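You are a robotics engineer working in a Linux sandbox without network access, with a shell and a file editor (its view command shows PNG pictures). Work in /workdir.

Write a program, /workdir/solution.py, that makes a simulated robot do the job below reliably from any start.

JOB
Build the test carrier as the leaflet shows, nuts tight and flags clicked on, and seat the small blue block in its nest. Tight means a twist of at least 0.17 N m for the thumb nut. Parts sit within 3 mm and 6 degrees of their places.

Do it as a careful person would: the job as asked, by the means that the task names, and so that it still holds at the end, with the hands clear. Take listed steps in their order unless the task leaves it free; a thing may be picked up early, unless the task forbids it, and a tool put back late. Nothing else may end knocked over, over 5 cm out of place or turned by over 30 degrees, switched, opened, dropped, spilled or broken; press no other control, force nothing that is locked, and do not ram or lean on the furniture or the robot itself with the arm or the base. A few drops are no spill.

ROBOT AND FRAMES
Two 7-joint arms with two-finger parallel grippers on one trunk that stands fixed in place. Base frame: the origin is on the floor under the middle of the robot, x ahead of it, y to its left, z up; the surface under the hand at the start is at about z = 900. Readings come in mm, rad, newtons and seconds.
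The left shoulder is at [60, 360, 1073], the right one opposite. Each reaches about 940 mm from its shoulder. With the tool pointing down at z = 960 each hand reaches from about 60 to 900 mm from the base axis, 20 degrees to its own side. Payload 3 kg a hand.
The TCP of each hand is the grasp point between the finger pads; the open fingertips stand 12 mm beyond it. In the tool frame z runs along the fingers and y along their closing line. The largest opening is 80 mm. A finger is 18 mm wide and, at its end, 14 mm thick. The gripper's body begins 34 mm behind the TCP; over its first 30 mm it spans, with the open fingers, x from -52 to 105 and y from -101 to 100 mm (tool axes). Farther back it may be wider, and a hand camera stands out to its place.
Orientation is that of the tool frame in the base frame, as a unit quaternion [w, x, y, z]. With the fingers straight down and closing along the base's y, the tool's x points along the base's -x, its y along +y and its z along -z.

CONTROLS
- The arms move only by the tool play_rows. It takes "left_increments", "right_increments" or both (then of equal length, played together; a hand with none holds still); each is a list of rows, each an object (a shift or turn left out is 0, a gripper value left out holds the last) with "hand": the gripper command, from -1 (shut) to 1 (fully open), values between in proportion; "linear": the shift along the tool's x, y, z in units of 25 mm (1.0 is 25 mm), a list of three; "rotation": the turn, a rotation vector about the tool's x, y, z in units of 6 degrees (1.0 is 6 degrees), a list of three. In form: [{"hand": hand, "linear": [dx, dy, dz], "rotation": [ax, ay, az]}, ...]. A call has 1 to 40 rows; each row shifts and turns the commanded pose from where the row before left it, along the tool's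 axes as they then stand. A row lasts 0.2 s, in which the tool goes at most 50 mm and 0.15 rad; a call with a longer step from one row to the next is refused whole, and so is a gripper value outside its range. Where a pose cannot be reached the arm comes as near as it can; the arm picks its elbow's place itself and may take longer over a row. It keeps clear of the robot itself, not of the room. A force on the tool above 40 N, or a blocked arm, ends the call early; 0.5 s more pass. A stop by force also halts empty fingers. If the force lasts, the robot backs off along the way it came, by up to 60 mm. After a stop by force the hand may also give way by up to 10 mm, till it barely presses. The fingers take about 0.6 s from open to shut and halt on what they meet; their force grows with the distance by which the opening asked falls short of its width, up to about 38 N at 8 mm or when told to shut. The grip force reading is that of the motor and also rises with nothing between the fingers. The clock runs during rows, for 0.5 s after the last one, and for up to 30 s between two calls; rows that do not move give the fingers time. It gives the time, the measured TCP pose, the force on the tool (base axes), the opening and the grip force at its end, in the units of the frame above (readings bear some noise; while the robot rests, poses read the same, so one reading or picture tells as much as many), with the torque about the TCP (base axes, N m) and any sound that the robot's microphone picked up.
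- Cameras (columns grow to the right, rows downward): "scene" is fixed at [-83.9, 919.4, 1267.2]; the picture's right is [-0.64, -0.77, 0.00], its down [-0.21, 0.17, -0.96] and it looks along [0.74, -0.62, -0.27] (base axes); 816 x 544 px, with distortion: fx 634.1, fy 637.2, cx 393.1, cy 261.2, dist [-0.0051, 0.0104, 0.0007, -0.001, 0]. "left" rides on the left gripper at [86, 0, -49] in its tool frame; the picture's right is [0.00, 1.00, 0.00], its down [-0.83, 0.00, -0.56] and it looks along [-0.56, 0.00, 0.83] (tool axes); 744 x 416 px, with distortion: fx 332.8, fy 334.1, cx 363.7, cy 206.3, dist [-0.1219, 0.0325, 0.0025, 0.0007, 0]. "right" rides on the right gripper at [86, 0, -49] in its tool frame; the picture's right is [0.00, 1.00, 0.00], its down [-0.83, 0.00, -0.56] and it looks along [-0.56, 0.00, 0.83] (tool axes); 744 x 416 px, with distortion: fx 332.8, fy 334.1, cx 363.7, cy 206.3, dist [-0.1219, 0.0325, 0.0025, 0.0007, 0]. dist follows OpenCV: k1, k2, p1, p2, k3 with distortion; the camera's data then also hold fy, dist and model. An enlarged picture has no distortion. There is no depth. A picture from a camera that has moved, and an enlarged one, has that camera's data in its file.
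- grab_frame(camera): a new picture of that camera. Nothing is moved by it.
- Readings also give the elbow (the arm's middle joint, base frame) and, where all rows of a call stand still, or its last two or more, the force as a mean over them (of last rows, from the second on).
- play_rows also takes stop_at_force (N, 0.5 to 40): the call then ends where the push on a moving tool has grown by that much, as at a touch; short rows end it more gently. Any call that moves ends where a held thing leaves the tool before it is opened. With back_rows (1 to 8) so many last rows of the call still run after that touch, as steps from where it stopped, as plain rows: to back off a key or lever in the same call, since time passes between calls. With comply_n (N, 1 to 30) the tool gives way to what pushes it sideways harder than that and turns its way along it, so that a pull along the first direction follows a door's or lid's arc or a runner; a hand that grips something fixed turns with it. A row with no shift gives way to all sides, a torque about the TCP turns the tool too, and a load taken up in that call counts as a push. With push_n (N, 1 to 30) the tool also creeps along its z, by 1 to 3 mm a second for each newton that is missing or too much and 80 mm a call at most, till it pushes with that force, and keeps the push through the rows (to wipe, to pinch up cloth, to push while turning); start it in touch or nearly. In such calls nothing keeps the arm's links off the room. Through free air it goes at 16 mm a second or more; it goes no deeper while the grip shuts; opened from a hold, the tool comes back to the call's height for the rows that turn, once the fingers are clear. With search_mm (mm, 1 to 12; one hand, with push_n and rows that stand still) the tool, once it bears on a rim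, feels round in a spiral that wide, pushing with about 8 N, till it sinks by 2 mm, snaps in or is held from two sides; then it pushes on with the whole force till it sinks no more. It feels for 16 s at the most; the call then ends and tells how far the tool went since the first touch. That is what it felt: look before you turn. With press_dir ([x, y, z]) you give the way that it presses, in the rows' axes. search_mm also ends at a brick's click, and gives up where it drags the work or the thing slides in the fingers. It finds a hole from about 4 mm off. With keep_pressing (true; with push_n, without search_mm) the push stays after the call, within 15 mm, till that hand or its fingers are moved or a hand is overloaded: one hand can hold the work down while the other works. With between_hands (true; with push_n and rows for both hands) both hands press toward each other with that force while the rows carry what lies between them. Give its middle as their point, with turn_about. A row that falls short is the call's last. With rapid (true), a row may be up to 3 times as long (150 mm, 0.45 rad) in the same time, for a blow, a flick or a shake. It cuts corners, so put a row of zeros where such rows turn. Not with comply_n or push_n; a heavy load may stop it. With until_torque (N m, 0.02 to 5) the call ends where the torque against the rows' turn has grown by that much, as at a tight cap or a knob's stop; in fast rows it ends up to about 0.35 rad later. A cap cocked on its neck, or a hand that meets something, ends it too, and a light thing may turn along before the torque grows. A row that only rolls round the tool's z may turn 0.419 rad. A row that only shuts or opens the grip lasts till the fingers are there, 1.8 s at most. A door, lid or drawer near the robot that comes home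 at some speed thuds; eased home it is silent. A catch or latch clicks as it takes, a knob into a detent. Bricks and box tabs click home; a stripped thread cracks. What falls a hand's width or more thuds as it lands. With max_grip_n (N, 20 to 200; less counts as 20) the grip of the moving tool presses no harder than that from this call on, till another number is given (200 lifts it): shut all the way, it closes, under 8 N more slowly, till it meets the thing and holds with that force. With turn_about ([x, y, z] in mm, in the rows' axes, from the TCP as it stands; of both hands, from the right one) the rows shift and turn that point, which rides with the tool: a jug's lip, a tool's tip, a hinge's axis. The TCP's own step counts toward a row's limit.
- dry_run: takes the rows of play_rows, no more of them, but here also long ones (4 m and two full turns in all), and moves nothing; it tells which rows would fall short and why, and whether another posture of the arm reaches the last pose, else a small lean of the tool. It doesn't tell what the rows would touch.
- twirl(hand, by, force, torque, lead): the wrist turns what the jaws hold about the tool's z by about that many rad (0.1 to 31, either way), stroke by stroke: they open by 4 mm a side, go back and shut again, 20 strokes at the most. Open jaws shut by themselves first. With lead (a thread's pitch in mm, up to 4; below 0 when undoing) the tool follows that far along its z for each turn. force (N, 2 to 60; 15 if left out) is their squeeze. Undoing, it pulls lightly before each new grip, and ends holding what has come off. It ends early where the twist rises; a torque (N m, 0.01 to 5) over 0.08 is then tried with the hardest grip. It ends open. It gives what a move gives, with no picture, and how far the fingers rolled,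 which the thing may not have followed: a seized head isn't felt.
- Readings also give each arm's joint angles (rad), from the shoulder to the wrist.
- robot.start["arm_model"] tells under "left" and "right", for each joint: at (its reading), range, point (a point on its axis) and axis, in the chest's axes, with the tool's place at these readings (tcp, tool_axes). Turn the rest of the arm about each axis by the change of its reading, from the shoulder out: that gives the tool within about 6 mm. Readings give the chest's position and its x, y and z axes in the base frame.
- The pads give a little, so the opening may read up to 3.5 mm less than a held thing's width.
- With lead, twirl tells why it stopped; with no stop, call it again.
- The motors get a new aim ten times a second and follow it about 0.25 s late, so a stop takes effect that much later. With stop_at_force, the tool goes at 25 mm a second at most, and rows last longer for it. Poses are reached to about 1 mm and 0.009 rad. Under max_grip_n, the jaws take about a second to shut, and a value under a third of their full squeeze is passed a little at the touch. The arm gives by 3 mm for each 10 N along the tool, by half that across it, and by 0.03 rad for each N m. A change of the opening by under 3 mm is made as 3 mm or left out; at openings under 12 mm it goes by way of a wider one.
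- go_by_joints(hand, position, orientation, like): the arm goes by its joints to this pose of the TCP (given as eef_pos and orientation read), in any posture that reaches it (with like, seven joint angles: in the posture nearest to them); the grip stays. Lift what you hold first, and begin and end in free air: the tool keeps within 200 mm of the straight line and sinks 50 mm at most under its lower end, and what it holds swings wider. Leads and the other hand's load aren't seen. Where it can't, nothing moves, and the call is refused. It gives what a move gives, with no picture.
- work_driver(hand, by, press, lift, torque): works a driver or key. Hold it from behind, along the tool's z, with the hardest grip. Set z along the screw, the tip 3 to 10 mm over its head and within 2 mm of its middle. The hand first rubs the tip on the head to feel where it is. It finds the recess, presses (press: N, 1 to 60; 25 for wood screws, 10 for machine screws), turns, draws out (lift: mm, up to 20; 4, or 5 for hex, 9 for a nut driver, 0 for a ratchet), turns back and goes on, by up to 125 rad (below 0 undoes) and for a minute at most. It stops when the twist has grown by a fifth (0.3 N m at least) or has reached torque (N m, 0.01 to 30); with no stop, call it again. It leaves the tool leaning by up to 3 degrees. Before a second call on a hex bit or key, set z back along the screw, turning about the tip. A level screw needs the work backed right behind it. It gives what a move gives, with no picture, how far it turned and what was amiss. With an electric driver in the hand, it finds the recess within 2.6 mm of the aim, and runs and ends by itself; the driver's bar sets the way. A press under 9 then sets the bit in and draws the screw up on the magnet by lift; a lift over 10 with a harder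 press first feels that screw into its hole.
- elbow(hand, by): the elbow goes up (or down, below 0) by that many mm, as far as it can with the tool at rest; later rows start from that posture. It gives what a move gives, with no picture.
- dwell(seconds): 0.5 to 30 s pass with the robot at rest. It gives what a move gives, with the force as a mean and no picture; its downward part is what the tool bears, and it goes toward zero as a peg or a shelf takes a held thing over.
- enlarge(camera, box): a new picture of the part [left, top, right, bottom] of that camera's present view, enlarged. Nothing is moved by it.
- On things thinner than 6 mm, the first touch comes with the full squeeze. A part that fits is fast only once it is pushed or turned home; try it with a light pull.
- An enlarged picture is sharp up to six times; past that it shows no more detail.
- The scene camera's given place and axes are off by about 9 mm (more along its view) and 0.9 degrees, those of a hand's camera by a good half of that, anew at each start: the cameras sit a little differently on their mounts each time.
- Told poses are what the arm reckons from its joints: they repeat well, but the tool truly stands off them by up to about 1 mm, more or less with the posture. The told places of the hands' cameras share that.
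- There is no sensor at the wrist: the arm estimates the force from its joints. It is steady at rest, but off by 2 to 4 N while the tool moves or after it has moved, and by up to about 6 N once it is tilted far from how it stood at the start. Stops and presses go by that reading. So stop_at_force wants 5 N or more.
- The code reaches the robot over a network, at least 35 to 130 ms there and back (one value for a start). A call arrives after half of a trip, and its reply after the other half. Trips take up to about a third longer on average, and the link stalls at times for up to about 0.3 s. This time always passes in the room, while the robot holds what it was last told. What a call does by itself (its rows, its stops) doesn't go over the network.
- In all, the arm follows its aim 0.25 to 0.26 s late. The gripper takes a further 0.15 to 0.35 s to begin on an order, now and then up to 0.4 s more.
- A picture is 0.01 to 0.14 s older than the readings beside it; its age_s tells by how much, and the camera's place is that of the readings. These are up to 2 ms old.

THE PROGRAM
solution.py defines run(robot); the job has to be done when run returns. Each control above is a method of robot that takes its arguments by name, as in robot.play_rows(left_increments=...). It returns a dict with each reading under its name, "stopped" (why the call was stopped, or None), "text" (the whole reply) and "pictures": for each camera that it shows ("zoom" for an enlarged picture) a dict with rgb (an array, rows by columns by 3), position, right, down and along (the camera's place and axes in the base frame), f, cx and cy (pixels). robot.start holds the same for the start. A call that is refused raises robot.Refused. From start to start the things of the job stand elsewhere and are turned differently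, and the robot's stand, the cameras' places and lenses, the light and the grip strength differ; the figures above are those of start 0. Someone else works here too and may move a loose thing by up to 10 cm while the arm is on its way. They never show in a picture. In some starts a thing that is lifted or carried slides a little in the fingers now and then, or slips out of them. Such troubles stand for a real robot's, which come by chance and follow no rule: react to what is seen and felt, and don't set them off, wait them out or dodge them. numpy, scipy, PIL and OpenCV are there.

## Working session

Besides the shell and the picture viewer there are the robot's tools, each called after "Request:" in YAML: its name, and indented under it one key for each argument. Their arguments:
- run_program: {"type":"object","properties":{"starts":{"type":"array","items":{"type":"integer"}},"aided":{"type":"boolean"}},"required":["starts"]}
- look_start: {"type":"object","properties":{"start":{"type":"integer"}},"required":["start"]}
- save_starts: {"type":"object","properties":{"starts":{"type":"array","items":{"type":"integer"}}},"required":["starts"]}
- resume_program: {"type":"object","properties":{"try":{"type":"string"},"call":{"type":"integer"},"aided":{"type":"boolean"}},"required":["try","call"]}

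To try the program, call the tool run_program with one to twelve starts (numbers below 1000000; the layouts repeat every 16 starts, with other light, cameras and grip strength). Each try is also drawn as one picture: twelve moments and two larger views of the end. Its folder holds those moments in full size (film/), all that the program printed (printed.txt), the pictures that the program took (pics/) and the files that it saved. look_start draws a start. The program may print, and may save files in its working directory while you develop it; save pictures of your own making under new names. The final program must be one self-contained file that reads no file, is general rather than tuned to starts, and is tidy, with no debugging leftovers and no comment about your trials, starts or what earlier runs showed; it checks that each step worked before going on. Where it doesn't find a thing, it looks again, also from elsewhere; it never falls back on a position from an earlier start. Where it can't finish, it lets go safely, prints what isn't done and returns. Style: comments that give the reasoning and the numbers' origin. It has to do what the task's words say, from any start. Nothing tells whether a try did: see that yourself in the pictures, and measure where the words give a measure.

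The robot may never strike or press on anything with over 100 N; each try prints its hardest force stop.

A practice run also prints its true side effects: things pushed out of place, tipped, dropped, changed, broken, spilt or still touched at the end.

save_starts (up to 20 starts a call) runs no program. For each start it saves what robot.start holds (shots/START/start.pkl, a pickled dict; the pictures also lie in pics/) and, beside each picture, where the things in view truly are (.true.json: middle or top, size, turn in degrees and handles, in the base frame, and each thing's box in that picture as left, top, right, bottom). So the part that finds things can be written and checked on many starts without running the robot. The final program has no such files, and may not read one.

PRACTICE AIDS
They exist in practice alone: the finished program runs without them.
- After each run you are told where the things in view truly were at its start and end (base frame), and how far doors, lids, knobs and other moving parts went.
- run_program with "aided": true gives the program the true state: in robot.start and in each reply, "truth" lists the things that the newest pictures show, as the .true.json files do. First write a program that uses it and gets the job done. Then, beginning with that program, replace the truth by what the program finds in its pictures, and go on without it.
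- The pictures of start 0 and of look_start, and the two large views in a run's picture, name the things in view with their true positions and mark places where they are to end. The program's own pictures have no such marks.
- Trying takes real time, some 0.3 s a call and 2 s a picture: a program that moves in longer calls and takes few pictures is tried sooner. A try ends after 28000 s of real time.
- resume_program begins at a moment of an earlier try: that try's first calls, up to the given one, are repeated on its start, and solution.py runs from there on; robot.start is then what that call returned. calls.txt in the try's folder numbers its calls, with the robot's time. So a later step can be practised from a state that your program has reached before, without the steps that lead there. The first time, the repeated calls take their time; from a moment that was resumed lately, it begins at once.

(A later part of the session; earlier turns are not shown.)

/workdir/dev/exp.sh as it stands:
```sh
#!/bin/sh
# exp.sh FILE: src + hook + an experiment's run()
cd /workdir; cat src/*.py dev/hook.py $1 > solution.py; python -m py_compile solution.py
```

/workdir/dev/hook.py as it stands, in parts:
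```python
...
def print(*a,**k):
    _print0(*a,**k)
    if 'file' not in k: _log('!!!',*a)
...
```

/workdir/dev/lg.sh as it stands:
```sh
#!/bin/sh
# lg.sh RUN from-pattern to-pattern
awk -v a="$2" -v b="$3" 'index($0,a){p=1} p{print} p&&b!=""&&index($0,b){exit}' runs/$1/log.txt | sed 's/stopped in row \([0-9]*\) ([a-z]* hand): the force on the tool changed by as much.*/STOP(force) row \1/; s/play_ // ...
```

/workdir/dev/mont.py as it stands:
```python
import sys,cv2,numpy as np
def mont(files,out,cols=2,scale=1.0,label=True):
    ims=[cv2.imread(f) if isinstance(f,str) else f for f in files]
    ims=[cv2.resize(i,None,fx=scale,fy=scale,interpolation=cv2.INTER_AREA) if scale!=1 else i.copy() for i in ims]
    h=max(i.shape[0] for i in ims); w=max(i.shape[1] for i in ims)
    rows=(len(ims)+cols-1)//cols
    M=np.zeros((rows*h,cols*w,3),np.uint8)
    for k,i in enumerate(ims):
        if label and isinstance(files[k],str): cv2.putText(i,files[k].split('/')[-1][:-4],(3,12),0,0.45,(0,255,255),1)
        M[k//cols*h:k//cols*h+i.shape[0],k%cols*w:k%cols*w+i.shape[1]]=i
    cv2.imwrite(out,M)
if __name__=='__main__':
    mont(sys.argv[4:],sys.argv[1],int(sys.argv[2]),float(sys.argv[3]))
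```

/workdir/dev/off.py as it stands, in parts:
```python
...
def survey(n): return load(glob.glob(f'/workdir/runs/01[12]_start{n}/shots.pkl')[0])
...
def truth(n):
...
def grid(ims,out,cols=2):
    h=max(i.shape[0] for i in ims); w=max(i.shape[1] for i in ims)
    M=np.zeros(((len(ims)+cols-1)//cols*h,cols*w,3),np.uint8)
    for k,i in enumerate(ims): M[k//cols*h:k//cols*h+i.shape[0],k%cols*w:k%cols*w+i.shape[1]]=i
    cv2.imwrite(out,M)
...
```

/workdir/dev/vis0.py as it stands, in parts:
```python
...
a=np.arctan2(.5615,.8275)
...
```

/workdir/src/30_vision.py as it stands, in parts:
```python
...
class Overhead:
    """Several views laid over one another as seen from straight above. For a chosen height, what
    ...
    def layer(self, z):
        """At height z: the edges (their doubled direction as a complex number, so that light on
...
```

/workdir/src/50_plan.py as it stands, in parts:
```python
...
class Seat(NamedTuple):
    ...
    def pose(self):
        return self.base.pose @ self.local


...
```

View /workdir/start0/pics/000_scene.png

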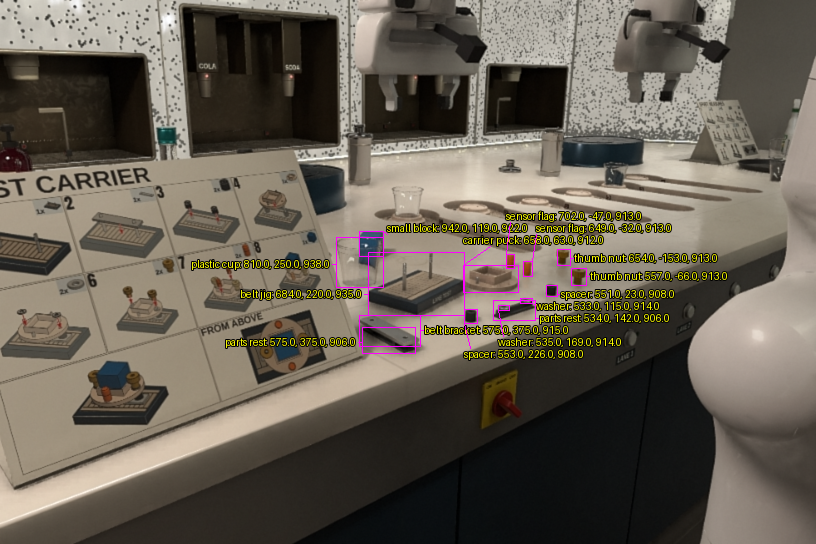

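```bash
cd /workdir; tail -45 runs/019_start3/log.txt | cut -c1-260; cat runs/019_start3/printed.txt | tail; echo; tail -12 runs/019_start9/log.txt | cut -c1-260; echo; tail -12 runs/019_start11/log.txt | cut -c1-260
```

```text
  #279 t566 r play_ n15 [ 529.5  -28.4  985.1 -144.    -0.2   -0.1] F [-1.3, -1.4, 2.5] w 23.7 (17s) 
  #280 t567 r play_ n1 hand33 [ 529.6  -28.4  985.2 -144.    -0.2   -0.1] F [-1.3, -1.8, 2.6] w 32.6 (3s) 
  #281 t571 r play_ n15 [529.9 -28.9 984.9 144.    0.2   0.1] F [-2.3, 0.0, -0.2] w 32.6 (3s) 
  #282 t572 r play_ n3 [529.8 -28.8 985.  144.    0.2   0.1] F [-2.4, 0.0, -0.2] w 32.6 (1s) 
  #283 t573 r play_ n1 hand20 [529.8 -29.1 985.8 143.9  -0.3   0.2] F [-1.5, 0.5, 1.8] w 23.7 (3s) 
  #284 t577 r play_ n15 [ 529.8  -28.7  985.1 -144.2   -0.1   -0.1] F [-1.8, 0.5, 4.1] w 23.7 (15s) 
  #285 t578 r play_ n1 hand33 [ 529.8  -29.   984.6 -143.7   -0.1   -0.1] F [-1.4, 0.8, 2.3] w 32.6 (3s) 
  #286 t582 r play_ n15 [529.3 -28.8 984.6 144.   -0.1  -0.1] F [-1.4, -1.8, 0.5] w 32.6 (3s) 
  #287 t583 r play_ n3 [529.4 -28.8 984.6 144.   -0.1  -0.1] F [-1.7, -2.0, 0.5] w 32.6 (2s) 
  #288 t585 r play_ n6 [529.7 -29.  984.1  60.1   0.1   0.1] F [-2.6, -1.1, 0.6] w 32.6 (1s) 
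  #289 t603 r twirl n0 [529.9 -28.6 984.1 -89.5   0.1  -0. ] F [-1.2, -0.4, 0.7] w 39.0 (39s) fingers rolled: 3.089 | strokes: 3 | stopped: the twist at the wrist rose to the torque asked for
  #290 t605 r play_ n5 [ 530.   -29.  1027.4  -89.5    0.1   -0. ] F [-1.2, -0.8, -0.4] w 39.0 (1s) 
> inspect thumb nut [945 real, 35 cpu]
  #291 look 57 right
     fit v57 0.88 jig [530.   10.9 900.2  89.8   0.   -0. ] ERR [ 0.  -0.1  0.7] yaw -0.2 truetilt 0; bracket [530.4  10.7 923.8  89.7   0.   -0. ] ERR [ 0.4 -0.3  0.3] yaw -0.3 truetilt 0; puck [529.9  11.3 945.   89.6   0.   -0. ] ERR [-0.1  0.3  1. ] yaw -0
     fit v57 0.83 thumb nut [529.6 -28.8 957.   29.8  -0.3  -0.1] ERR [-0.5  0.1  0.5] yaw -0.0 truetilt 0;
> pick flag [947 real, 35 cpu]
> choose_grasp flag [947 real, 35 cpu]
    grasp right yaw 15 bends [0 0 0 0 0 0 0] room 18.0 cost 0.3
  #292 t607 r play_ n6 hand30 [ 480.6 -135.7 1027.5  -57.9   -0.     0. ] F [-1.7, 0.1, 1.2] w 29.8 (2s) 
  #293 look 58 right
     fit v58 0.94 jig [530.9  11.3 900.2  89.6   0.   -0. ] ERR [0.9 0.3 0.7] yaw -0.4 truetilt 0;
     fit v58 0.93 flag [ 481.  -136.4  900.     0.     0.     0. ] ERR [ 1.   0.6 -0.2] yaw 0.0 truetilt 0;
  #294 t608 r play_ n3 hand30 [ 481.6 -136.3 1027.3  -57.8   -0.     0. ] F [-2.1, 0.6, 1.4] w 29.8 (1s) 
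  #295 t613 r play_ n18 stop10 [ 481.8 -136.5  943.9  -57.8   -0.     0. ] F [-1.3, 0.4, 2.4] w 29.8 (3s) 
  #296 look 59 right
     fit v59 1.00 flag [ 480.7 -136.4  900.     0.     0.    -0. ] ERR [ 0.7  0.6 -0.2] yaw -0.0 truetilt 0;
  #297 t614 r play_ n3 [ 480.1 -136.5  942.5  -57.9   -0.     0. ] F [-0.7, 0.9, 2.9] w 29.8 (1s) 
  #298 t615 r play_ n4 stop10 [ 480.3 -136.3  926.6  -57.9   -0.     0. ] F [-1.3, 0.2, 2.9] w 29.8 (2s) 
  #299 t617 r play_ n1 hand0 [ 480.3 -136.4  926.6  -57.9   -0.     0. ] F [-1.4, 0.2, 3.2] w 14.1 (1s) 
  #300 t620 r play_ n12 [ 480.  -136.7 1026.6  -57.8    0.1    0. ] F [-1.1, -1.5, 0.1] w 14.1 (4s) 
  #301 look 60 right
    hold v60 1.00 moved [-0.41 -0.01 -0.74  0.03 -0.55 -0.  ] [ 480.5 -136.6 1000.3    0.2   -0.4    0.1] ERR [0.4 0.4 0.1] yaw -0.0 truetilt 0
> place flag [964 real, 35 cpu]
  #302 t622 r play_ n6 [ 490.8   12.5 1026.   -86.7    0.6   -0. ] F [-0.6, -1.2, 0.6] w 14.1 (3s) 
  #303 look 61 right
     fit v61 0.93 jig [529.6  11.1 900.8  89.7   0.   -0. ] ERR [-0.4  0.1  1.3] yaw -0.3 truetilt 0; bracket [529.9  10.8 924.3  89.7   0.   -0. ] ERR [-0.1 -0.2  0.8] yaw -0.3 truetilt 0; puck [529.3  11.4 945.5  89.6   0.   -0. ] ERR [-0.7  0.4  1.5] yaw -0
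    hold v61 1.00 moved [ 0.1   0.04 -0.1   0.    0.21 -0.  ] [491.   12.5 999.8 -15.8   0.2  -0.1] ERR [ 0.   0.5 -0.4] yaw -0.0 truetilt 1
  #304 t623 r play_ n5 [490.1  12.3 996.8 -86.4   0.2  -0. ] F [-0.2, -0.3, 0.3] w 14.1 (2s) 
  #305 t625 r play_ n3 [489.1  11.7 994.1 -86.4   0.2  -0. ] F [0.0, 0.1, 1.8] w 14.1 (2s) 
  #306 t626 r play_ n5 stop6 [489.2  11.7 987.7 -86.4   0.2  -0. ] F [-0.5, 1.0, 1.1] w 14.1 (3s) 
  #307 t629 r play_ n9 stop24 [489.6  12.3 980.6 -86.4  -0.1   0.2] F [-2.8, -1.4, 18.0] w 14.1 (7s) 
!!! the right hand stopped 9 mm short (None): trying again
!!! Not done: the right hand stopped 9 mm short (None)
END [983 real, 36 cpu]
the right hand stopped 9 mm short (None): trying again
Not done: the right hand stopped 9 mm short (None)

> place flag [970 real, 30 cpu]
  #301 t646 r play_ n7 [ 434.7   50.1 1028.3  -95.2    1.3   -0.1] F [2.6, -0.5, 0.0] w 13.9 (2s) 
  #302 look 61 right
     fit v61 0.91 jig [473.9  48.6 900.4  86.9   0.   -0. ] ERR [-1.1 -0.4  0.9] yaw -0.1 truetilt 0; bracket [474.3  48.6 924.  -93.1  -0.   -0. ] ERR [-0.7 -0.4  0.5] yaw -0.1 truetilt 0; puck [473.7  48.9 944.8  86.9   0.   -0. ] ERR [-1.3 -0.1  0.8] yaw -0
    hold v61 1.00 moved [ 0.05  0.06  0.01 -0.27 -0.05 -0.  ] [ 434.4   50.3 1000.7  -17.6    0.4    0.2] ERR [-1.5  0.2 -0.5] yaw -0.0 truetilt 1
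  #303 t648 r play_ n6 [434.1  50.5 997.7 -95.6   1.4  -0.3] F [2.2, 0.0, 0.2] w 13.9 (2s) 
  #304 t650 r play_ n3 [434.   51.2 995.  -95.9   0.6  -0.4] F [1.1, 0.0, 0.9] w 13.9 (1s) 
  #305 t651 r play_ n5 stop6 [434.1  51.3 988.9 -95.8   0.6  -0.4] F [1.4, -0.2, 0.6] w 13.9 (2s) 
  #306 t654 r play_ n9 stop24 [434.1  51.7 981.5 -95.8   0.3  -0.2] F [-0.6, -4.2, 18.7] w 13.9 (5s) 
!!! the right hand stopped 10 mm short (None): trying again
!!! Not done: the right hand stopped 10 mm short (None)
END [984 real, 31 cpu]

> place flag [909 real, 32 cpu]
  #308 t621 r play_ n6 [ 490.1  175.4 1028.    82.9   -0.1    0. ] F [-0.7, -0.3, -0.1] w 14.1 (2s) 
  #309 look 63 right
     fit v63 0.88 jig [530.6 175.6 900.1  89.3  -0.   -0. ] ERR [-0.4 -0.4  0.6] yaw 0.3 truetilt 0; bracket [530.5 176.  923.7  89.9  -0.   -0. ] ERR [-0.5 -0.   0.2] yaw -0.1 truetilt 0; puck [530.6 175.9 944.8  89.3   0.   -0. ] ERR [-0.4 -0.1  0.8] yaw 0.3
    hold v63 0.91 moved [ 0.21 -0.02 -0.22  0.11  0.44 -0.  ] [ 490.9  175.5 1000.9   14.1   -0.7   -0.1] ERR [-0.2  0.4 -0.3] yaw -0.0 truetilt 0
  #310 t623 r play_ n6 [490.4 176.3 997.2  82.8  -0.9   0. ] F [-0.5, 0.3, 0.4] w 14.1 (2s) 
  #311 t624 r play_ n3 [489.8 175.8 994.4  83.4  -0.5   0.5] F [0.1, 0.9, 0.5] w 14.1 (1s) 
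  #312 t626 r play_ n5 stop6 [489.8 176.2 988.4  83.3  -0.3   0.2] F [2.2, 2.8, 1.7] w 14.1 (3s) 
  #313 t628 r play_ n9 stop24 [489.9 176.5 980.5  83.4  -0.2   0.1] F [-0.9, -2.1, 15.3] w 14.3 (6s) heard: snap
!!! the right hand stopped 9 mm short (None): trying again
!!! Not done: the right hand stopped 9 mm short (None)
END [925 real, 32 cpu]
```

```bash
cd /workdir; tail -12 runs/019_start2/log.txt | cut -c1-260; echo; tail -12 runs/019_start14/log.txt | cut -c1-260; echo; grep -n "left the tool" -B22 -A22 runs/019_start11/log.txt | cut -c1-240
```

```text
  #73 t142 l play_ n1 hand27 [539.2  88.5 949.3 -70.9  22.4   0.5] F [-0.5, -0.6, 0.9] w 26.6 (1s) 
  #74 t144 l play_ n7 [ 538.7   88.2 1019.4  -70.8   22.4    0.5] F [-0.4, -1.4, 0.4] w 26.6 (1s) 
> inspect spacer [180 real, 19 cpu]
  #75 look 21 left
     fit v21 0.99 jig [534.6  51.5 900.4  79.3   0.   -0. ] ERR [0.6 0.5 0.9] yaw 0.3 truetilt 0; bracket [ 534.4   51.3  924.3 -100.4   -0.     0. ] ERR [0.4 1.3 0.8] yaw -0.4 truetilt 0;
     fit v21 0.92 spacer [542.   90.7 929.8   4.3   0.5  -0.5] ERR [1.  0.7 0.8] yaw -0.0 truetilt 0;
> pick spacer [182 real, 20 cpu]
> choose_grasp spacer [182 real, 20 cpu]
    grasp right yaw 90 bends [0 0 0 0 0 0 0] room 18.0 cost 0.4
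  #76 t150 l play_ n24 hand80 [ 340.5  521.  1248.4   15.3    0.    -0.2] F [0.9, -1.1, -0.2] w 79.8 (4s) 
!!! Not done: row 1 steps farther than a row can; nothing moved
END [187 real, 20 cpu]

    thing flag [685.2  84.1 900.   -0. ]
    thing washer rail [367.8 102.7 900.   89.9]
    thing spacer [429.1 -35.  900.    0. ]
    thing spacer [401.3  24.  900.    0. ]
    thing washer [365.3  76.4 913.    0. ]
    thing washer [366.5 130.2 913.    0. ]
> pick bracket [112 real, 18 cpu]
> choose_grasp bracket [112 real, 18 cpu]
    grasp right yaw 0 bends [44.  0.  0.  0.  0.  0.  0.] room 6.6 cost 12.8
  #50 t96 l play_ n24 hand80 [ 342.1  520.5 1249.4   15.     0.1   -0.1] F [-1.1, 0.7, 0.1] w 79.9 (3s) 
!!! Not done: row 2 steps farther than a row can; nothing moved
END [116 real, 19 cpu]

449-  #285 t559 r play_ n6 [530.6 136.2 984.1  60.   -0.2   0.1] F [-0.3, 0.1, -0.1] w 33.6 (1s) 
450-  #286 t585 r twirl n0 [ 530.3  135.8  984.1 -112.4    0.2   -0. ] F [0.3, -1.0, -0.5] w 38.4 (56s) fingers rolled: 3.229 | strokes: 4 | stopped: the twist at the wrist rose to the torque asked for
451-  #287 t586 r play_ n5 [ 530.3  135.8 1028.2 -112.4    0.2   -0. ] F [0.1, -0.2, -0.2] w 38.4 (2s) 
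452-> inspect thumb nut [877 real, 31 cpu]
453-  #288 look 57 right
454-     fit v57 0.87 jig [530.6 175.7 900.2  89.2  -0.   -0. ] ERR [-0.4 -0.3  0.7] yaw 0.2 truetilt 0; bracket [530.6 176.  923.8  89.8  -0.   -0. ] ERR [-0.4  0.   0.3] yaw -0.2 truetilt 0; puck [530.4 175.9 944.8  89.3   0.   -0. ] ERR 
455-     fit v57 0.87 thumb nut [529.8 135.9 956.8  29.2   0.    0.1] ERR [-1.1 -0.1  0.3] yaw -0.0 truetilt 0;
456-> pick flag [878 real, 31 cpu]
457-> choose_grasp flag [878 real, 31 cpu]
458-    grasp right yaw 165 bends [0 0 0 0 0 0 0] room 5.2 cost 8.6
459-  #289 t593 r play_ n29 hand30 [ 621.3  145.4 1027.3   78.    -0.1    0.1] F [-0.1, -0.1, 0.4] w 29.4 (4s) 
460-  #290 look 58 right
461-     fit v58 0.98 jig [531.7 175.4 900.2  89.1  -0.   -0. ] ERR [ 0.7 -0.6  0.7] yaw 0.1 truetilt 0;
462-     fit v58 0.97 cup [710.4 199.7 900.    0.   -0.    0. ] ;
463-     fit v58 0.96 flag [620.8 145.  900.   -0.   -0.    0. ] ERR [-0.2 -1.  -0.2] yaw -0.0 truetilt 0;
464-  #291 t595 r play_ n3 hand30 [ 621.3  145.5 1027.4   78.    -0.1    0.1] F [-0.1, -0.1, 0.4] w 29.4 (1s) 
465-  #292 t599 r play_ n18 stop10 [621.2 145.5 943.2  78.   -0.2   0.1] F [-0.1, -0.4, 1.8] w 29.4 (3s) 
466-  #293 look 59 right
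467-     fit v59 0.98 flag [620.9 145.5 900.   -0.    0.   -0. ] ERR [-0.1 -0.5 -0.2] yaw -0.0 truetilt 0;
468-  #294 t600 r play_ n3 [621.2 145.4 943.7  78.    0.1  -0.4] F [-0.1, -0.2, 1.7] w 29.4 (1s) 
469-  #295 t602 r play_ n4 stop10 [620.8 145.2 927.7  77.9   0.2  -0.4] F [-0.9, -0.4, 0.2] w 29.4 (1s) 
470-  #296 t603 r play_ n1 hand0 [620.8 145.1 927.6  78.    0.1  -0.4] F [-0.9, -0.5, 0.1] w 14.1 (1s) 
471:  #297 t605 r play_ n12 [620.8 145.  984.9  77.9   0.2  -0.4] F [-0.4, -0.4, -0.1] w 0.0 (2s) stopped in row 7 (right hand): the held thing left the tool; the commanded pose is now the measured one
472:!!! the right hand stopped 42 mm short (stopped in row 7 (right hand): the held thing left the tool; the commanded pose is now the measured one): trying again
473-> pick flag [894 real, 32 cpu]
474-> choose_grasp flag [894 real, 32 cpu]
475-    grasp right yaw 165 bends [0 0 0 0 0 0 0] room 5.2 cost 6.8
476-  #298 t606 r play_ n4 hand30 [ 620.3  145.  1026.6   78.    -0.1   -0.1] F [-0.1, -0.4, 0.0] w 30.0 (1s) 
477-  #299 look 60 right
478-     fit v60 0.98 jig [531.1 175.7 900.2  89.1  -0.   -0. ] ERR [ 0.1 -0.3  0.7] yaw 0.1 truetilt 0;
479-     fit v60 1.00 cup [709.2 199.8 900.   -0.   -0.    0. ] ;
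480-     fit v60 0.96 flag [620.5 145.1 900.   -0.    0.   -0. ] ERR [-0.5  0.1 -0.2] yaw 0.0 truetilt 0;
481-  #300 t608 r play_ n3 hand30 [ 620.4  145.  1026.5   78.    -0.1   -0.1] F [-0.2, -0.4, 0.0] w 30.0 (1s) 
482-  #301 t612 r play_ n18 stop10 [620.6 145.  942.9  78.   -0.1  -0.1] F [0.3, -0.4, 0.6] w 30.0 (3s) 
483-  #302 look 61 right
484-     fit v61 0.96 flag [620.7 145.4 900.    0.    0.   -0. ] ERR [-0.3  0.4 -0.2] yaw -0.0 truetilt 0;
485-  #303 t613 r play_ n3 [620.7 145.  943.2  78.   -0.1  -0.1] F [0.3, -0.4, 0.7] w 30.0 (1s) 
486-  #304 t615 r play_ n4 stop10 [620.4 144.9 926.9  78.   -0.1   0. ] F [-0.1, -0.5, 0.5] w 30.0 (1s) 
487-  #305 t616 r play_ n1 hand0 [620.2 145.3 927.1  78.    0.1   0.1] F [-0.4, -0.4, 0.6] w 14.1 (1s) 
488-  #306 t619 r play_ n12 [ 620.4  146.3 1026.8   78.     0.1    0.1] F [0.5, -0.8, 0.0] w 14.1 (4s) 
489-  #307 look 62 right
490-    hold v62 1.00 moved [ 0.4  -0.02  0.35 -0.01  0.35  0.  ] [621.  146.1 999.5   0.1  -0.4  -0.2] ERR [-0.1  0.2 -0.7] yaw -0.0 truetilt 0
491-> place flag [909 real, 32 cpu]
492-  #308 t621 r play_ n6 [ 490.1  175.4 1028.    82.9   -0.1    0. ] F [-0.7, -0.3, -0.1] w 14.1 (2s) 
493-  #309 look 63 right
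494-     fit v63 0.88 jig [530.6 175.6 900.1  89.3  -0.   -0. ] ERR [-0.4 -0.4  0.6] yaw 0.3 truetilt 0; bracket [530.5 176.  923.7  89.9  -0.   -0. ] ERR [-0.5 -0.   0.2] yaw -0.1 truetilt 0; puck [530.6 175.9 944.8  89.3   0.   -0. ] ERR 
```

```bash
cd /workdir; grep -n "heard" runs/019_start*/log.txt | cut -c1-220; W=200 dev/lg.sh 019_start13 "> pick bracket" "" | head -90
```

```text
runs/019_start11/log.txt:499:  #313 t628 r play_ n9 stop24 [489.9 176.5 980.5  83.4  -0.2   0.1] F [-0.9, -2.1, 15.3] w 14.3 (6s) heard: snap
> pick bracket [73 real, 16 cpu]
> choose_grasp bracket [73 real, 16 cpu]
 grasp right yaw 180 bends [-44. 0. -24. 0. 0. 0. 0.] room 9.0 cost 20.4
 #26 t59 l n20 hand80 [340.4 519.9 1250.8 15.1 0.1 0.2] F [-0.2, 1.5, -0.5] w 80.0 (8s) 
 #27 t64 r n22 hand43 [445.4 207.4 1010.3 -114.9 -24.1 -0.1] F [0.0, -0.2, -0.6] w 43.0 (4s) 
 #28 look 10 right
 fit v10 0.91 jig [550.6 83.2 900. 12. -0. -0. ] ERR [-0.4 -0.8 0.5] yaw 0.0 tt 0;
 fit v10 0.89 leaflet [541.8 500.3 900. -86.9 0. -0. ] ;
 fit v10 0.90 bracket [491.8 196. 913. 165.4 -0. -0. ] ERR [-0.2 -1. 0.5] yaw -0.6 tt 0;
 #29 t66 r n3 hand43 [446. 208. 1010.6 -115.4 -24.1 -0.1] F [0.1, 0.5, -0.4] w 43.0 (1s) 
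 #30 t70 r n15 stop10 [446.1 208.4 939.1 -115.4 -24.1 -0.1] F [-0.3, -0.2, 2.5] w 43.0 (2s) 
 #31 look 11 right
 fit v11 0.85 bracket [489.7 196.6 913. 164.8 -0. -0. ] ERR [-2.3 -0.4 0.5] yaw -1.2 tt 0;
 #32 t71 r n3 [443.7 209. 939.2 -116.1 -24.1 0. ] F [-0.5, -0.3, 1.4] w 43.0 (1s) 
 #33 t72 r n4 stop10 [443.6 209.1 922.4 -116.1 -24.1 0. ] F [0.2, -0.6, 3.3] w 43.0 (1s) 
 #34 t74 r n1 hand0 [443.6 209.2 922.7 -116.1 -24.1 0. ] F [0.2, -0.5, 3.2] w 27.7 (1s) 
 #35 t76 r n11 [443.7 208.5 1009.6 -116. -24. 0. ] F [-0.3, 0.0, -2.0] w 27.7 (3s) 
 #36 look 12 right
 hold v12 0.83 moved [-0.54 0.02 -0.71 -0.02 8.95 -0.01] [488.8 196.4 993.4 165. -9. -0. ] ERR [-2.8 -0.7 -6.2] yaw -0.0 tt 0
> place bracket [105 real, 16 cpu]
 #37 t79 r n7 [501.9 73.2 1008.3 -77.7 -32.8 -0.1] F [-2.1, 0.0, 0.0] w 27.7 (3s) 
 #38 look 13 right
 fit v13 0.91 jig [551.6 83.1 899.4 12. -0. -0. ] ERR [0.6 -0.9 -0.1] yaw -0.0 tt 0;
 hold v13 0.83 moved [-0.11 0. -0.18 0.16 0.1 -0.11] [549.5 83.1 999.6 -168.3 -0.2 0.3] ERR [-2.4 -1.9 -6.9] yaw -0.3 tt 9
 #39 t80 r n5 [503.6 73.4 983.4 -77.9 -33. 0.3] F [-0.2, -0.9, -0.5] w 27.7 (2s) 
 #40 t82 r n3 [504.5 72.7 982.3 -77.4 -32.9 0.3] F [-0.3, 0.0, -1.3] w 27.7 (1s) 
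 #41 t82 r n1 stop12 [504.4 72.9 980.9 -77.4 -33. 0.3] F [-0.2, -0.1, -0.6] w 27.7 (2s) 
> ease_past bracket [115 real, 16 cpu]
 #42 t88 r n24 [503.5 73.8 979.7 -77.3 -33.3 0.2] F [-2.2, 0.2, 3.6] w 27.7 (6s) 
 #43 t93 r n24 [503.5 73. 979.3 -77.2 -33.3 -0. ] F [-2.9, -0.3, 2.0] w 27.7 (7s) 
 #44 t99 r n24 [502.9 72.6 979.6 -76.8 -33.2 -0.1] F [-2.5, -3.0, 3.4] w 27.7 (8s) 
 #45 t104 r n24 [503.8 72.5 979.6 -77. -33.2 0.3] F [-1.5, -1.9, 3.3] w 27.7 (8s) 
 #46 t106 r n6 [504.2 72.7 1006.6 -77. -33.1 0.3] F [-1.6, -0.3, -2.3] w 27.7 (3s) 
!!! the bracket does not go on: trying again
> place bracket [148 real, 17 cpu]
 #47 t107 r n3 [504.5 72.7 1008.8 -77.5 -33. 0.4] F [-1.4, -1.2, -1.9] w 27.7 (1s) 
 #48 look 14 right
 fit v14 0.94 jig [551.8 83.1 899.2 11.8 -0. -0. ] ERR [0.8 -0.9 -0.3] yaw -0.2 tt 0;
 hold v14 0.83 moved [-0.01 0. -0.03 0.13 0.01 -0.09] [552.1 82.8 1000.2 -168. -0.1 0. ] ERR [-1.9 -1.2 -7.3] yaw -0.0 tt 9
 #49 t109 r n5 [504.4 72.9 984. -78. -33. 0.3] F [-1.4, -1.6, -0.8] w 27.7 (3s) 
 #50 t110 r n3 [504.4 73.3 980.8 -77.6 -33.4 0.7] F [0.2, -0.8, -0.9] w 27.7 (1s) 
 #51 t111 r n1 stop12 [504.5 73.3 979.7 -77.6 -33.4 0.7] F [-0.5, -1.8, -0.2] w 27.7 (2s) 
> ease_past bracket [157 real, 17 cpu]
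 #52 t117 r n24 [503.6 74.3 979.4 -77.7 -33.5 0.6] F [-2.8, -1.4, 5.4] w 27.7 (6s) 
 #53 t122 r n24 [503.7 74. 979.4 -77.8 -33.6 0.7] F [-3.6, -1.7, 4.1] w 27.7 (7s) 
 #54 t128 r n24 [503.8 73.7 979.7 -77.8 -33.4 0.6] F [-2.5, -0.1, 2.6] w 27.7 (6s) 
 #55 t133 r n24 [504.3 73. 979.5 -77.6 -33.3 0.6] F [-0.4, -4.0, 5.2] w 27.7 (7s) 
 #56 t135 r n6 [504.6 73.7 1006.1 -77.5 -33.2 0.5] F [-1.8, 0.1, -1.7] w 27.7 (2s) 
!!! the bracket does not go on: trying again
> place bracket [185 real, 17 cpu]
 #57 t136 r n3 [504.7 72.4 1008.6 -77.9 -33.1 0.6] F [-0.8, 0.2, -2.1] w 27.7 (2s) 
 #58 look 15 right
 fit v15 0.95 jig [551.8 83.1 899.4 11.9 -0. -0. ] ERR [0.8 -0.9 -0.1] yaw -0.1 tt 0;
 hold v15 0.83 moved [0.01 0. 0. 0.19 -0. -0.13] [552.4 82.3 1000.1 -168.3 0. 0.1] ERR [-1.6 -1.7 -6.4] yaw -0.3 tt 9
 #59 t138 r n5 [504.6 72.9 984.2 -77.9 -33.1 0.6] F [0.3, -0.5, 0.3] w 27.7 (2s) 
 #60 t139 r n3 [504. 72.7 981. -77.5 -33.1 0.6] F [-0.6, -0.9, -0.7] w 27.7 (1s) 
 #61 t140 r n1 stop12 [503.7 72.8 979.8 -77.5 -33.1 0.6] F [-1.3, -1.5, -0.8] w 27.7 (1s) 
> ease_past bracket [192 real, 17 cpu]
 #62 t145 r n24 [503.3 74.1 979.6 -77.8 -33.2 0.9] F [-0.6, -0.6, 4.6] w 27.7 (6s) 
 #63 t151 r n24 [503.6 73. 979.6 -77.7 -33.3 0.8] F [-1.4, -1.4, 5.7] w 27.7 (8s) 
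 #64 t156 r n24 [503.9 72. 979.7 -77.9 -33.2 0.9] F [-1.9, -1.7, 3.9] w 27.7 (7s) 
 #65 t162 r n24 [504.3 73. 979.6 -77.8 -33.2 0.9] F [-0.4, -2.2, 4.2] w 27.7 (8s) 
 #66 t164 r n6 [504.7 72.4 1006.2 -77.6 -33.2 0.9] F [-1.1, 0.2, -2.9] w 27.7 (2s) 
!!! the bracket does not go on: trying again
> place bracket [224 real, 17 cpu]
 #67 t165 r n3 [503.7 73.8 1008.3 -78.3 -33.1 0.9] F [-0.7, -0.2, -1.6] w 27.7 (1s) 
 #68 look 16 right
 fit v16 0.93 jig [551.8 83.1 899.5 11.9 -0. -0. ] ERR [0.8 -0.9 -0. ] yaw -0.1 tt 0;
 hold v16 0.83 moved [-0.03 0. -0.05 -0.07 0.02 0.04] [551.4 83.7 999.9 -168.4 0. -0.3] ERR [-1.6 -1.3 -6.6] yaw -0.4 tt 9
 #69 t167 r n5 [504.1 73.9 983.6 -78.2 -33.1 0.9] F [-1.5, -1.2, -1.8] w 27.7 (2s) 
 #70 t168 r n3 [504.4 72.5 981.6 -77.1 -32.9 0. ] F [-0.8, -2.2, -1.3] w 27.7 (1s) 
 #71 t169 r n1 stop12 [504.3 72.5 980.4 -77.2 -32.9 0. ] F [-1.4, -2.1, -1.2] w 27.7 (1s) 
> ease_past bracket [231 real, 17 cpu]
 #72 t174 r n24 [503.4 73.4 979.3 -77.6 -32.9 0.4] F [-1.4, 0.8, 2.3] w 27.7 (6s) 
 #73 t180 r n24 [503.7 72.8 979.4 -77.8 -33.1 0.6] F [-2.8, -1.0, 5.3] w 27.7 (9s) 
 #74 t185 r n24 [503.6 72.5 979.4 -77.1 -32.9 0.3] F [-3.4, -0.2, 5.6] w 27.7 (7s) 
 #75 t190 r n24 [503.9 72.5 979.5 -77.1 -32.8 0.3] F [-1.1, -3.2, 5.6] w 27.7 (7s) 
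 #76 t192 r n6 [504.3 73.3 1007.2 -77.2 -32.8 0.3] F [-1.3, -1.2, -0.8] w 27.7 (2s) 
!!! the bracket does not go on: trying again
> place bracket [262 real, 17 cpu]
 #77 t194 r n3 [505.2 72.7 1009. -77.9 -33.2 0.7] F [-2.0, -0.9, -1.6] w 27.7 (1s) 
 #78 look 17 right
 fit v17 0.94 jig [552. 83. 899.6 11.8 -0. -0. ] ERR [1. -1. 0.1] yaw -0.2 tt 0;
 hold v17 0.83 moved [0.03 0. 0.04 0.11 -0.01 -0.07] [552.9 82.7 1000.7 -168.3 0.2 0. ] ERR [-2.1 -1.3 -6.8] yaw -0.3 tt 9
 #79 t195 r n5 [505.2 73.1 984.3 -77.8 -33.2 0.7] F [-1.4, -0.7, 0.2] w 27.7 (2s) 
 #80 t196 r n3 [504.4 72.6 981.8 -77.9 -33.2 0.7] F [-1.0, -0.7, 0.5] w 27.7 (3s) 
 #81 t197 r n1 stop12 [504.3 72.6 980.8 -77.9 -33.2 0.7] F [-1.2, -0.9, -0.2] w 27.7 (1s) 
> ease_past bracket [270 real, 17 cpu]
 #82 t203 r n24 [503.4 73.6 979.3 -78.3 -33.1 0.7] F [-0.9, -1.4, 3.7] w 27.7 (7s) 
 #83 t208 r n24 [503.6 73.3 979.4 -78.1 -33. 0.9] F [-3.1, -1.6, 3.7] w 27.7 (6s) 
```

```bash
cd /workdir; ls runs/019_start3 | grep -v -E "^o[0-9]|^view"; ls runs/019_start3/film; tail -5 runs/019_start3/calls.txt | cut -c1-300
```

```text
calls.txt
film
film.png
log.txt
pics
printed.txt
solution.py
00_0s.png
01_25s.png
02_61s.png
03_86s.png
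04_115s.png
05_143s.png
06_195s.png
07_245s.png
08_314s.png
09_395s.png
10_523s.png
11_629s.png
303 621.8 s enlarge
304 623.4 s play_rows
305 624.6 s play_rows
306 626.2 s play_rows
307 628.6 s play_rows
```

```bash
cd /workdir; python - <<'E'
import cv2,numpy as np
ims=[cv2.imread(f'runs/019_start13/o{n:03d}.jpg') for n in (11,12)]
cv2.imwrite('/tmp/a.jpg',np.vstack(ims))
E
```

```text
(no output)
```

View /tmp/a.jpg

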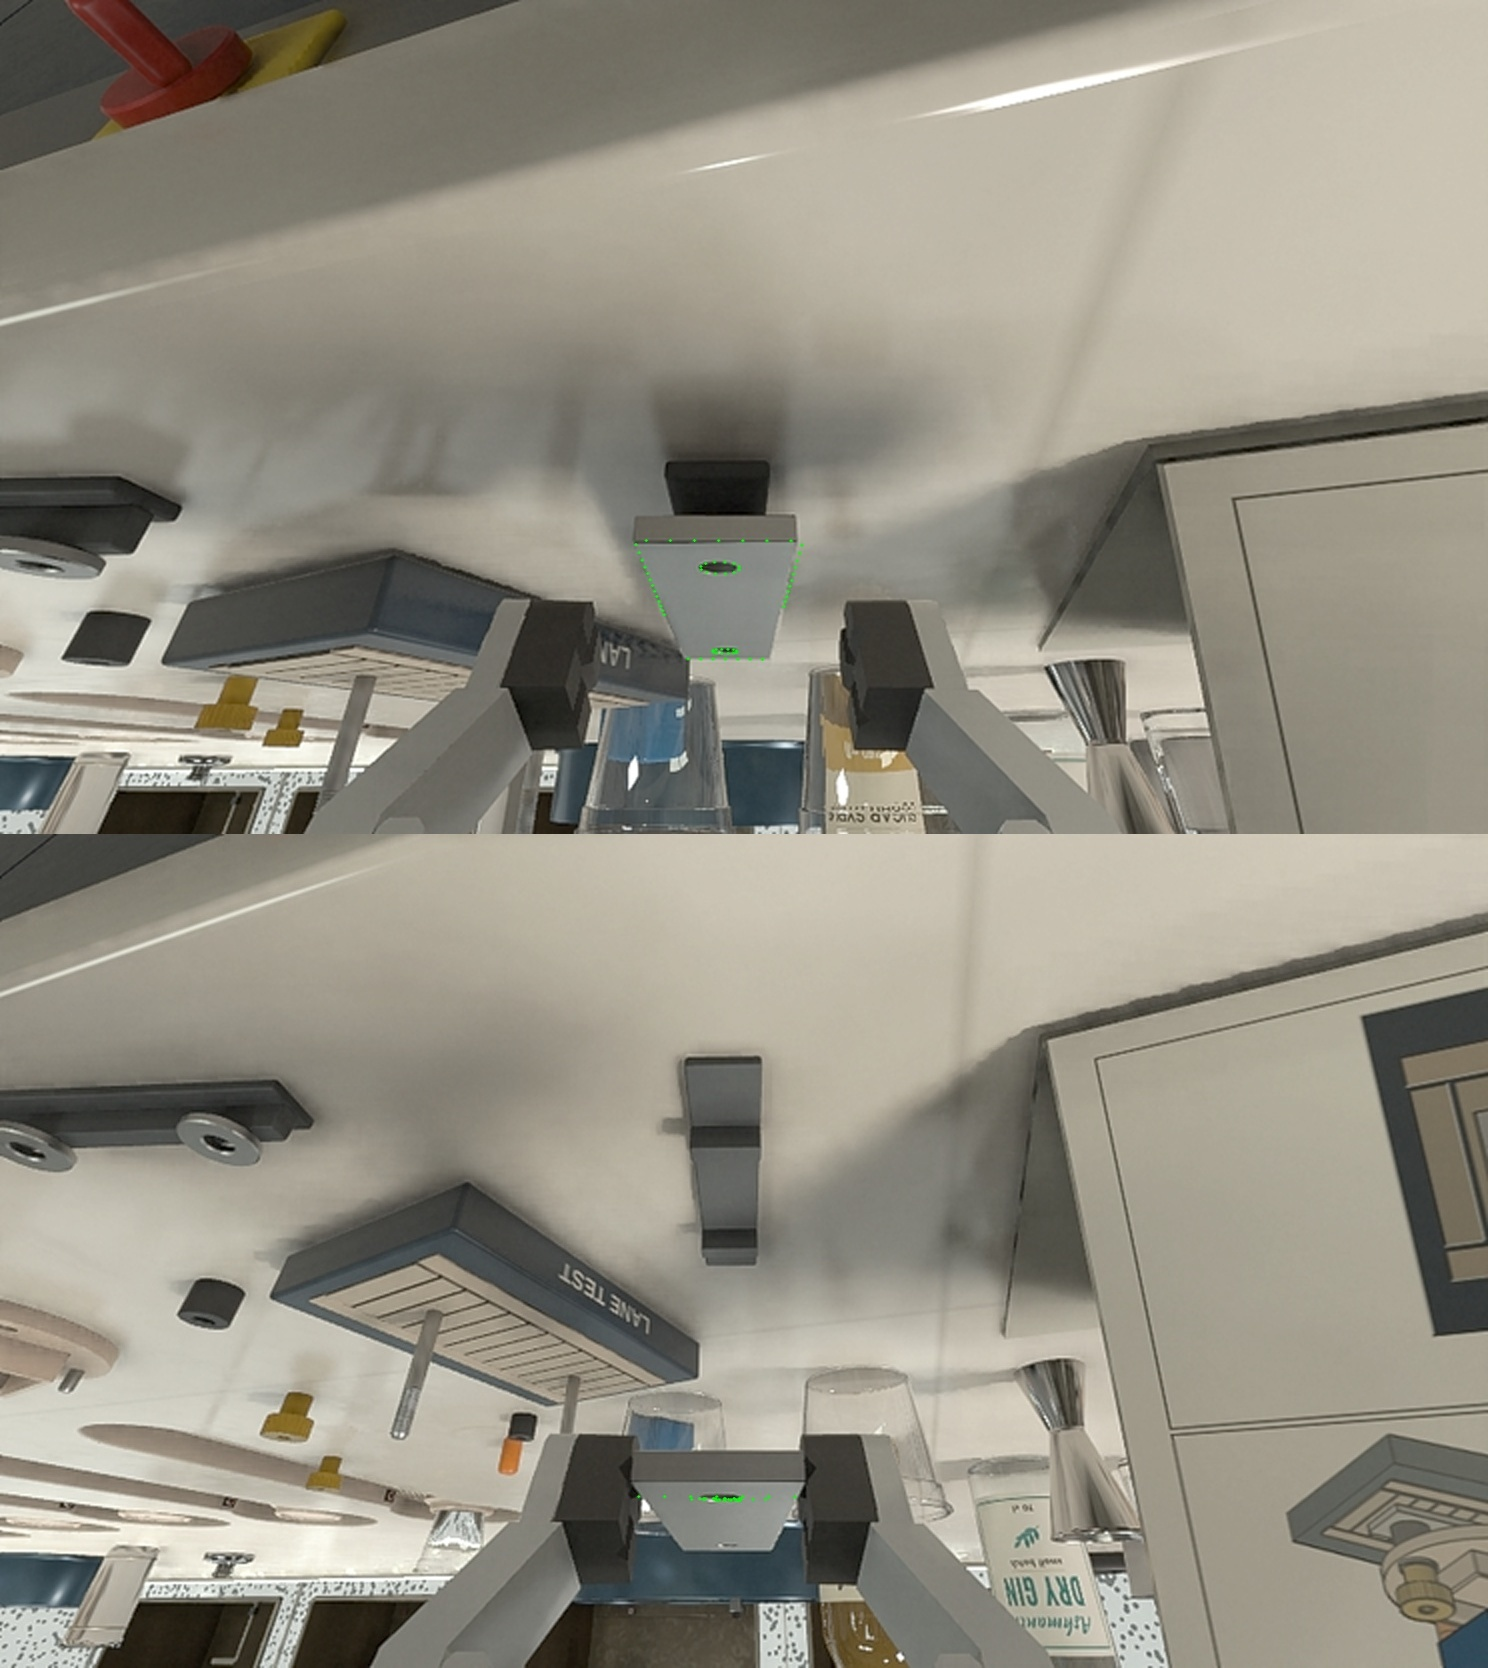

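```bash
cd /workdir; cat > dev/e9.py <<'E'

def run(robot):
    h='right'
    def rep(r,tag):
        extra=[l for l in r['text'].split('\n') if not l.startswith(('clock','left_','right_','chest','left joints','right joints','stops so far','truth')) and l.strip()]
        print(tag,r[h+'_eef_pos'],r[h+'_ft_force'],r[h+'_width'],extra)
    print([k for k in robot.start if k not in ('pictures',)])
    for k in range(12):
        r=robot.play_rows(right_increments=[{'linear':[0,0,1/25]},{},{}]); rep(r,k)
        if r[h+'_ft_force'][2]>31: break
    print([k for k in r])
    r=robot.play_rows(right_increments=[{'linear':[0,0,-(k+1)/25]},{},{}]); rep(r,'back')
    for k in range(12):
        r=robot.play_rows(right_increments=[{'linear':[0,0,-1/25]},{},{}]); rep(r,-k)
E
dev/exp.sh dev/e9.py
```

```text
(no output)
```

Request:
resume_program:
  try: "019_start3"
  call: 307
  aided: true

```text
start 3: the program ran to its end; ended at 658 s after 25 calls; force stops 0; side effects: tc flag1 is still touched; picture: runs/020_start3/film.png
truly, at the start (base frame, mm): belt jig middle [530.0, 10.0, 935.0], turned -90.0 degrees; belt bracket middle [519.0, 139.0, 915.0], turned 2.0 degrees; carrier puck middle [566.0, -139.0, 912.0], turned 91.0 degrees; spacer middle [793.0, -66.0, 908.0], turned 113.0 degrees; washer middle [430.0, 19.0, 914.0], turned -78.0 degrees; spacer middle [678.0, -47.0, 908.0], turned -81.0 degrees; washer middle [441.0, -34.0, 914.0], turned -78.0 degrees; small block middle [673.0, -216.0, 922.0], turned 24.0 degrees; thumb nut middle [433.0, -325.0, 913.0], turned 163.0 degrees; sensor flag middle [636.0, 52.0, 913.0], turned -97.0 degrees; thumb nut middle [614.0, -46.0, 913.0], turned 0.0 degrees; sensor flag middle [480.0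, -137.0, 913.0], turned 157.0 degrees; carrier leaflet middle [534.0, 439.0, 1033.0], turned -86.0 degrees; parts rest middle [519.0, 139.0, 906.0], turned 2.0 degrees; plastic cup middle [700.0, 170.0, 938.0], turned -90.0 degrees; spirit measure middle [710.0, 280.0, 944.0], turned -90.0 degrees
truly, at the end (base frame, mm): belt jig middle [528.0, 10.0, 935.0], turned -89.0 degrees; belt bracket middle [529.0, 10.0, 926.0], turned 91.0 degrees; carrier puck middle [528.0, 11.0, 956.0], turned 91.0 degrees; spacer middle [529.0, -30.0, 937.0], turned 128.0 degrees; washer middle [527.0, 50.0, 955.0], turned -108.0 degrees; spacer middle [528.0, 50.0, 937.0], turned -79.0 degrees; washer middle [529.0, -29.0, 955.0], turned -79.0 degrees; small block middle [673.0, -216.0, 922.0], turned 24.0 degrees; thumb nut middle [529.0, -30.0, 970.0], turned 175.0 degrees; sensor flag middle [636.0, 52.0, 913.0], turned -97.0 degrees; thumb nut middle [528.0, 50.0, 970.0], turned -10.0 degrees; sensor flag middle [488.0, 11.0, 977.0], turned 142.0 degrees; parts rest middle [435.0, -8.0, 906.0], turned 12.0 degrees; parts rest middle [519.0, 139.0, 906.0], turned 2.0 degrees; plastic cup middle [710.0, 50.0, 938.0], turned -90.0 degrees; plastic cup middle [700.0, 170.0, 938.0], turned -90.0 degrees
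truly, parts that move: sugar syrup pump slides from 0 (shut) to 13 (open) mm: -0 at the start, -0 to -0 on the way, -0 at the end
['stopped', 'text', 'clock', 'left_eef_pos', 'left_orientation', 'left_ft_force', 'left_wrist_torque', 'left_width', 'left_finger_force', 'left_joint angles', 'left_elbow', 'right_eef_pos', 'right_orientation', 'right_ft_force', 'right_wrist_torque', 'right_width', 'right_finger_force', 'right_joint angles', 'right_elbow', "right joints allow a turn about the tool's z of", 'chest position', 'chest axes', 'truth', 'arm_model']
0 [489.6, 11.8, 979.2] [-1.8, -4.2, 18.2] 14.1 ['heard: snap']
1 [489.6, 11.8, 979.1] [-1.9, -4.0, 19.9] 14.1 []
2 [489.6, 11.8, 979.0] [-2.6, -4.3, 22.5] 14.1 []
3 [489.6, 11.8, 978.7] [-2.9, -4.6, 23.8] 14.1 []
4 [489.7, 11.9, 978.7] [-3.4, -4.9, 24.3] 14.1 []
5 [489.8, 11.9, 978.4] [-3.7, -5.5, 26.5] 14.1 []
6 [490.0, 11.7, 974.6] [-2.3, -2.8, 19.2] 14.1 []
7 [490.0, 11.8, 974.6] [-3.3, -3.6, 21.5] 14.1 []
8 [490.0, 11.7, 974.1] [-3.2, -3.6, 22.5] 14.1 []
9 [490.1, 11.9, 973.1] [-2.9, -3.6, 22.0] 14.4 []
10 [490.1, 11.9, 973.0] [-3.6, -4.4, 24.2] 14.4 []
11 [490.1, 11.9, 973.0] [-4.3, -4.8, 26.3] 14.4 []
['stopped', 'text', 'clock', 'left_eef_pos', 'left_orientation', 'left_ft_force', 'left_mean force', 'left_wrist_torque', 'left_width', 'left_finger_force', 'left_joint angles', 'left_elbow', 'right_eef_pos', 'right_orientation', 'right_ft_force', 'right_mean force', 'right_wrist_torque', 'right_width', 'right_finger_force', 'right_joint angles', 'right_elbow', "right joints allow a turn about the tool's z of", 'chest position', 'chest axes', 'truth', 'pictures']
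back [490.1, 11.8, 973.1] [1.9, 0.9, 4.1] 14.4 []
0 [490.0, 11.8, 973.1] [2.8, 1.6, 2.4] 14.1 []
-1 [490.0, 11.8, 973.1] [3.4, 2.3, 0.2] 14.1 []
-2 [490.0, 11.8, 973.1] [4.2, 3.0, -1.6] 14.1 []
-3 [490.0, 11.8, 973.2] [4.8, 3.4, -3.8] 14.1 []
-4 [489.9, 11.8, 973.2] [5.4, 4.2, -5.9] 14.1 []
-5 [489.9, 11.8, 973.2] [6.0, 4.5, -7.7] 14.1 []
-6 [489.7, 11.5, 973.3] [5.9, 4.3, -9.4] 14.1 []
-7 [488.9, 11.0, 973.3] [4.5, 4.1, -10.8] 14.1 []
-8 [488.8, 10.8, 973.4] [5.0, 3.5, -12.6] 14.1 []
-9 [488.7, 10.8, 973.4] [3.6, 2.0, -13.9] 14.1 []
-10 [488.6, 10.6, 973.5] [2.1, 2.9, -15.6] 14.1 []
-11 [488.2, 11.6, 983.9] [-2.7, -0.9, 2.1] 14.1 ['heard: pop']
```

```bash
cd /workdir; export OMP_NUM_THREADS=1 OPENBLAS_NUM_THREADS=1; cat dev/sv3.py | head -60; cat dev/g4.py | head -50; cat > /tmp/t.py <<'E'
exec(open('/workdir/dev/off.py').read())
for n in (0,5,9,14):
    views,c=survey(n)
    o=Overhead(views,(250,1050),(-450,600),[])
    e,col,cnt=o.layer(900)
    im=np.clip(np.exp(col)*170,0,255).astype(np.uint8)[...,::-1].copy()
    pts=np.array([t.pose[:2,3] for t in truth(n)],np.float32)
    h=cv2.convexHull(((pts-o.corner)/2).astype(np.int32))
    cv2.polylines(im,[h],True,(0,0,255),1)
    cv2.imwrite(f'/tmp/h{n}.png',im)
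grid([cv2.imread(f'/tmp/h{n}.png') for n in (0,5,9,14)],'/tmp/a.jpg',4)
E
python /tmp/t.py
```

```text
import pickle,sys,numpy as np,cv2
def g(s): 
    im=s['pic']['rgb'][...,::-1]; return (255*(im/255.)**0.55).astype(np.uint8)
S=pickle.load(open('runs/004_start0/shots.pkl','rb'))
T=pickle.load(open('runs/005_start0/shots.pkl','rb'))
ims=[g(S[35]),g(S[37]),g(T[4]),g(T[10]),g(T[13]),g(T[19])]
cv2.imwrite('pics/f.png',np.vstack([np.hstack(ims[i:i+2]) for i in range(0,len(ims),2)]))
import sys; sys.path.insert(0,'/workdir/dev')
from vis0 import *
from mont import mont
np.set_printoptions(precision=2,suppress=True,linewidth=200)
S=pickle.load(open('runs/004_start0/shots.pkl','rb'))
x=np.load('dev/cal0_tool.npy'); cal=x[4:10]; J=x[:4]
def vs(tag,zoom=True):
    o=[V(s,'tool') for s in S if s['tag']==tag and (s['box'] is not None)==zoom]
    for v in o: v.set(cal)
    return o
def grid(im,w,h,k,st=5):
    for a in range(-w,w):
        if a%st==0: cv2.line(im,((a+w)*k,0),((a+w)*k,2*h*k),(0,90,90) if a else (0,0,160)); cv2.putText(im,str(a),((a+w)*k,10),0,.35,(0,255,255))
    for a in range(-h,h):
        if a%st==0: cv2.line(im,(0,(h-a)*k),(2*w*k,(h-a)*k),(0,90,90) if a else (0,0,160)); cv2.putText(im,str(a),(0,(h-a)*k),0,.35,(0,255,255))
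    return im
def side(v,P,w,h,k):
    d=P-v.C; ex=np.cross(d,[0,0,1.]); ex/=np.linalg.norm(ex)
    return grid(v.rect(np.array(P,float),ex,np.array([0,0,1.]),w,h,k),w,h,k)
if __name__=='__main__':
    out=[]
    st=J[:3]+rz(J[3])@[40,0,0]; st[2]=950
    out.append(side(vs('stud')[0],st,15,30,10))
    out.append(side(vs('stud')[1],st,15,30,10))
    out.append(side(vs('spacer')[1],np.array([551,23,910.]),15,30,10))
    out.append(side(vs('nut')[1],np.array([557,-66,910.]),15,30,10))
    out.append(side(vs('flag')[1],np.array([649,-32,910.]),15,30,10))
    mont(out,'pics/m.png',5)
    R=rz(np.radians(6))
    out=[grid(vs('puck')[i].rect(np.array([658,63,z]),R[:,0],R[:,1],55,55,7),55,55,7,10) for i,z in((3,910.),(3,924.))]
    mont(out,'pics/m2.png',2)
```

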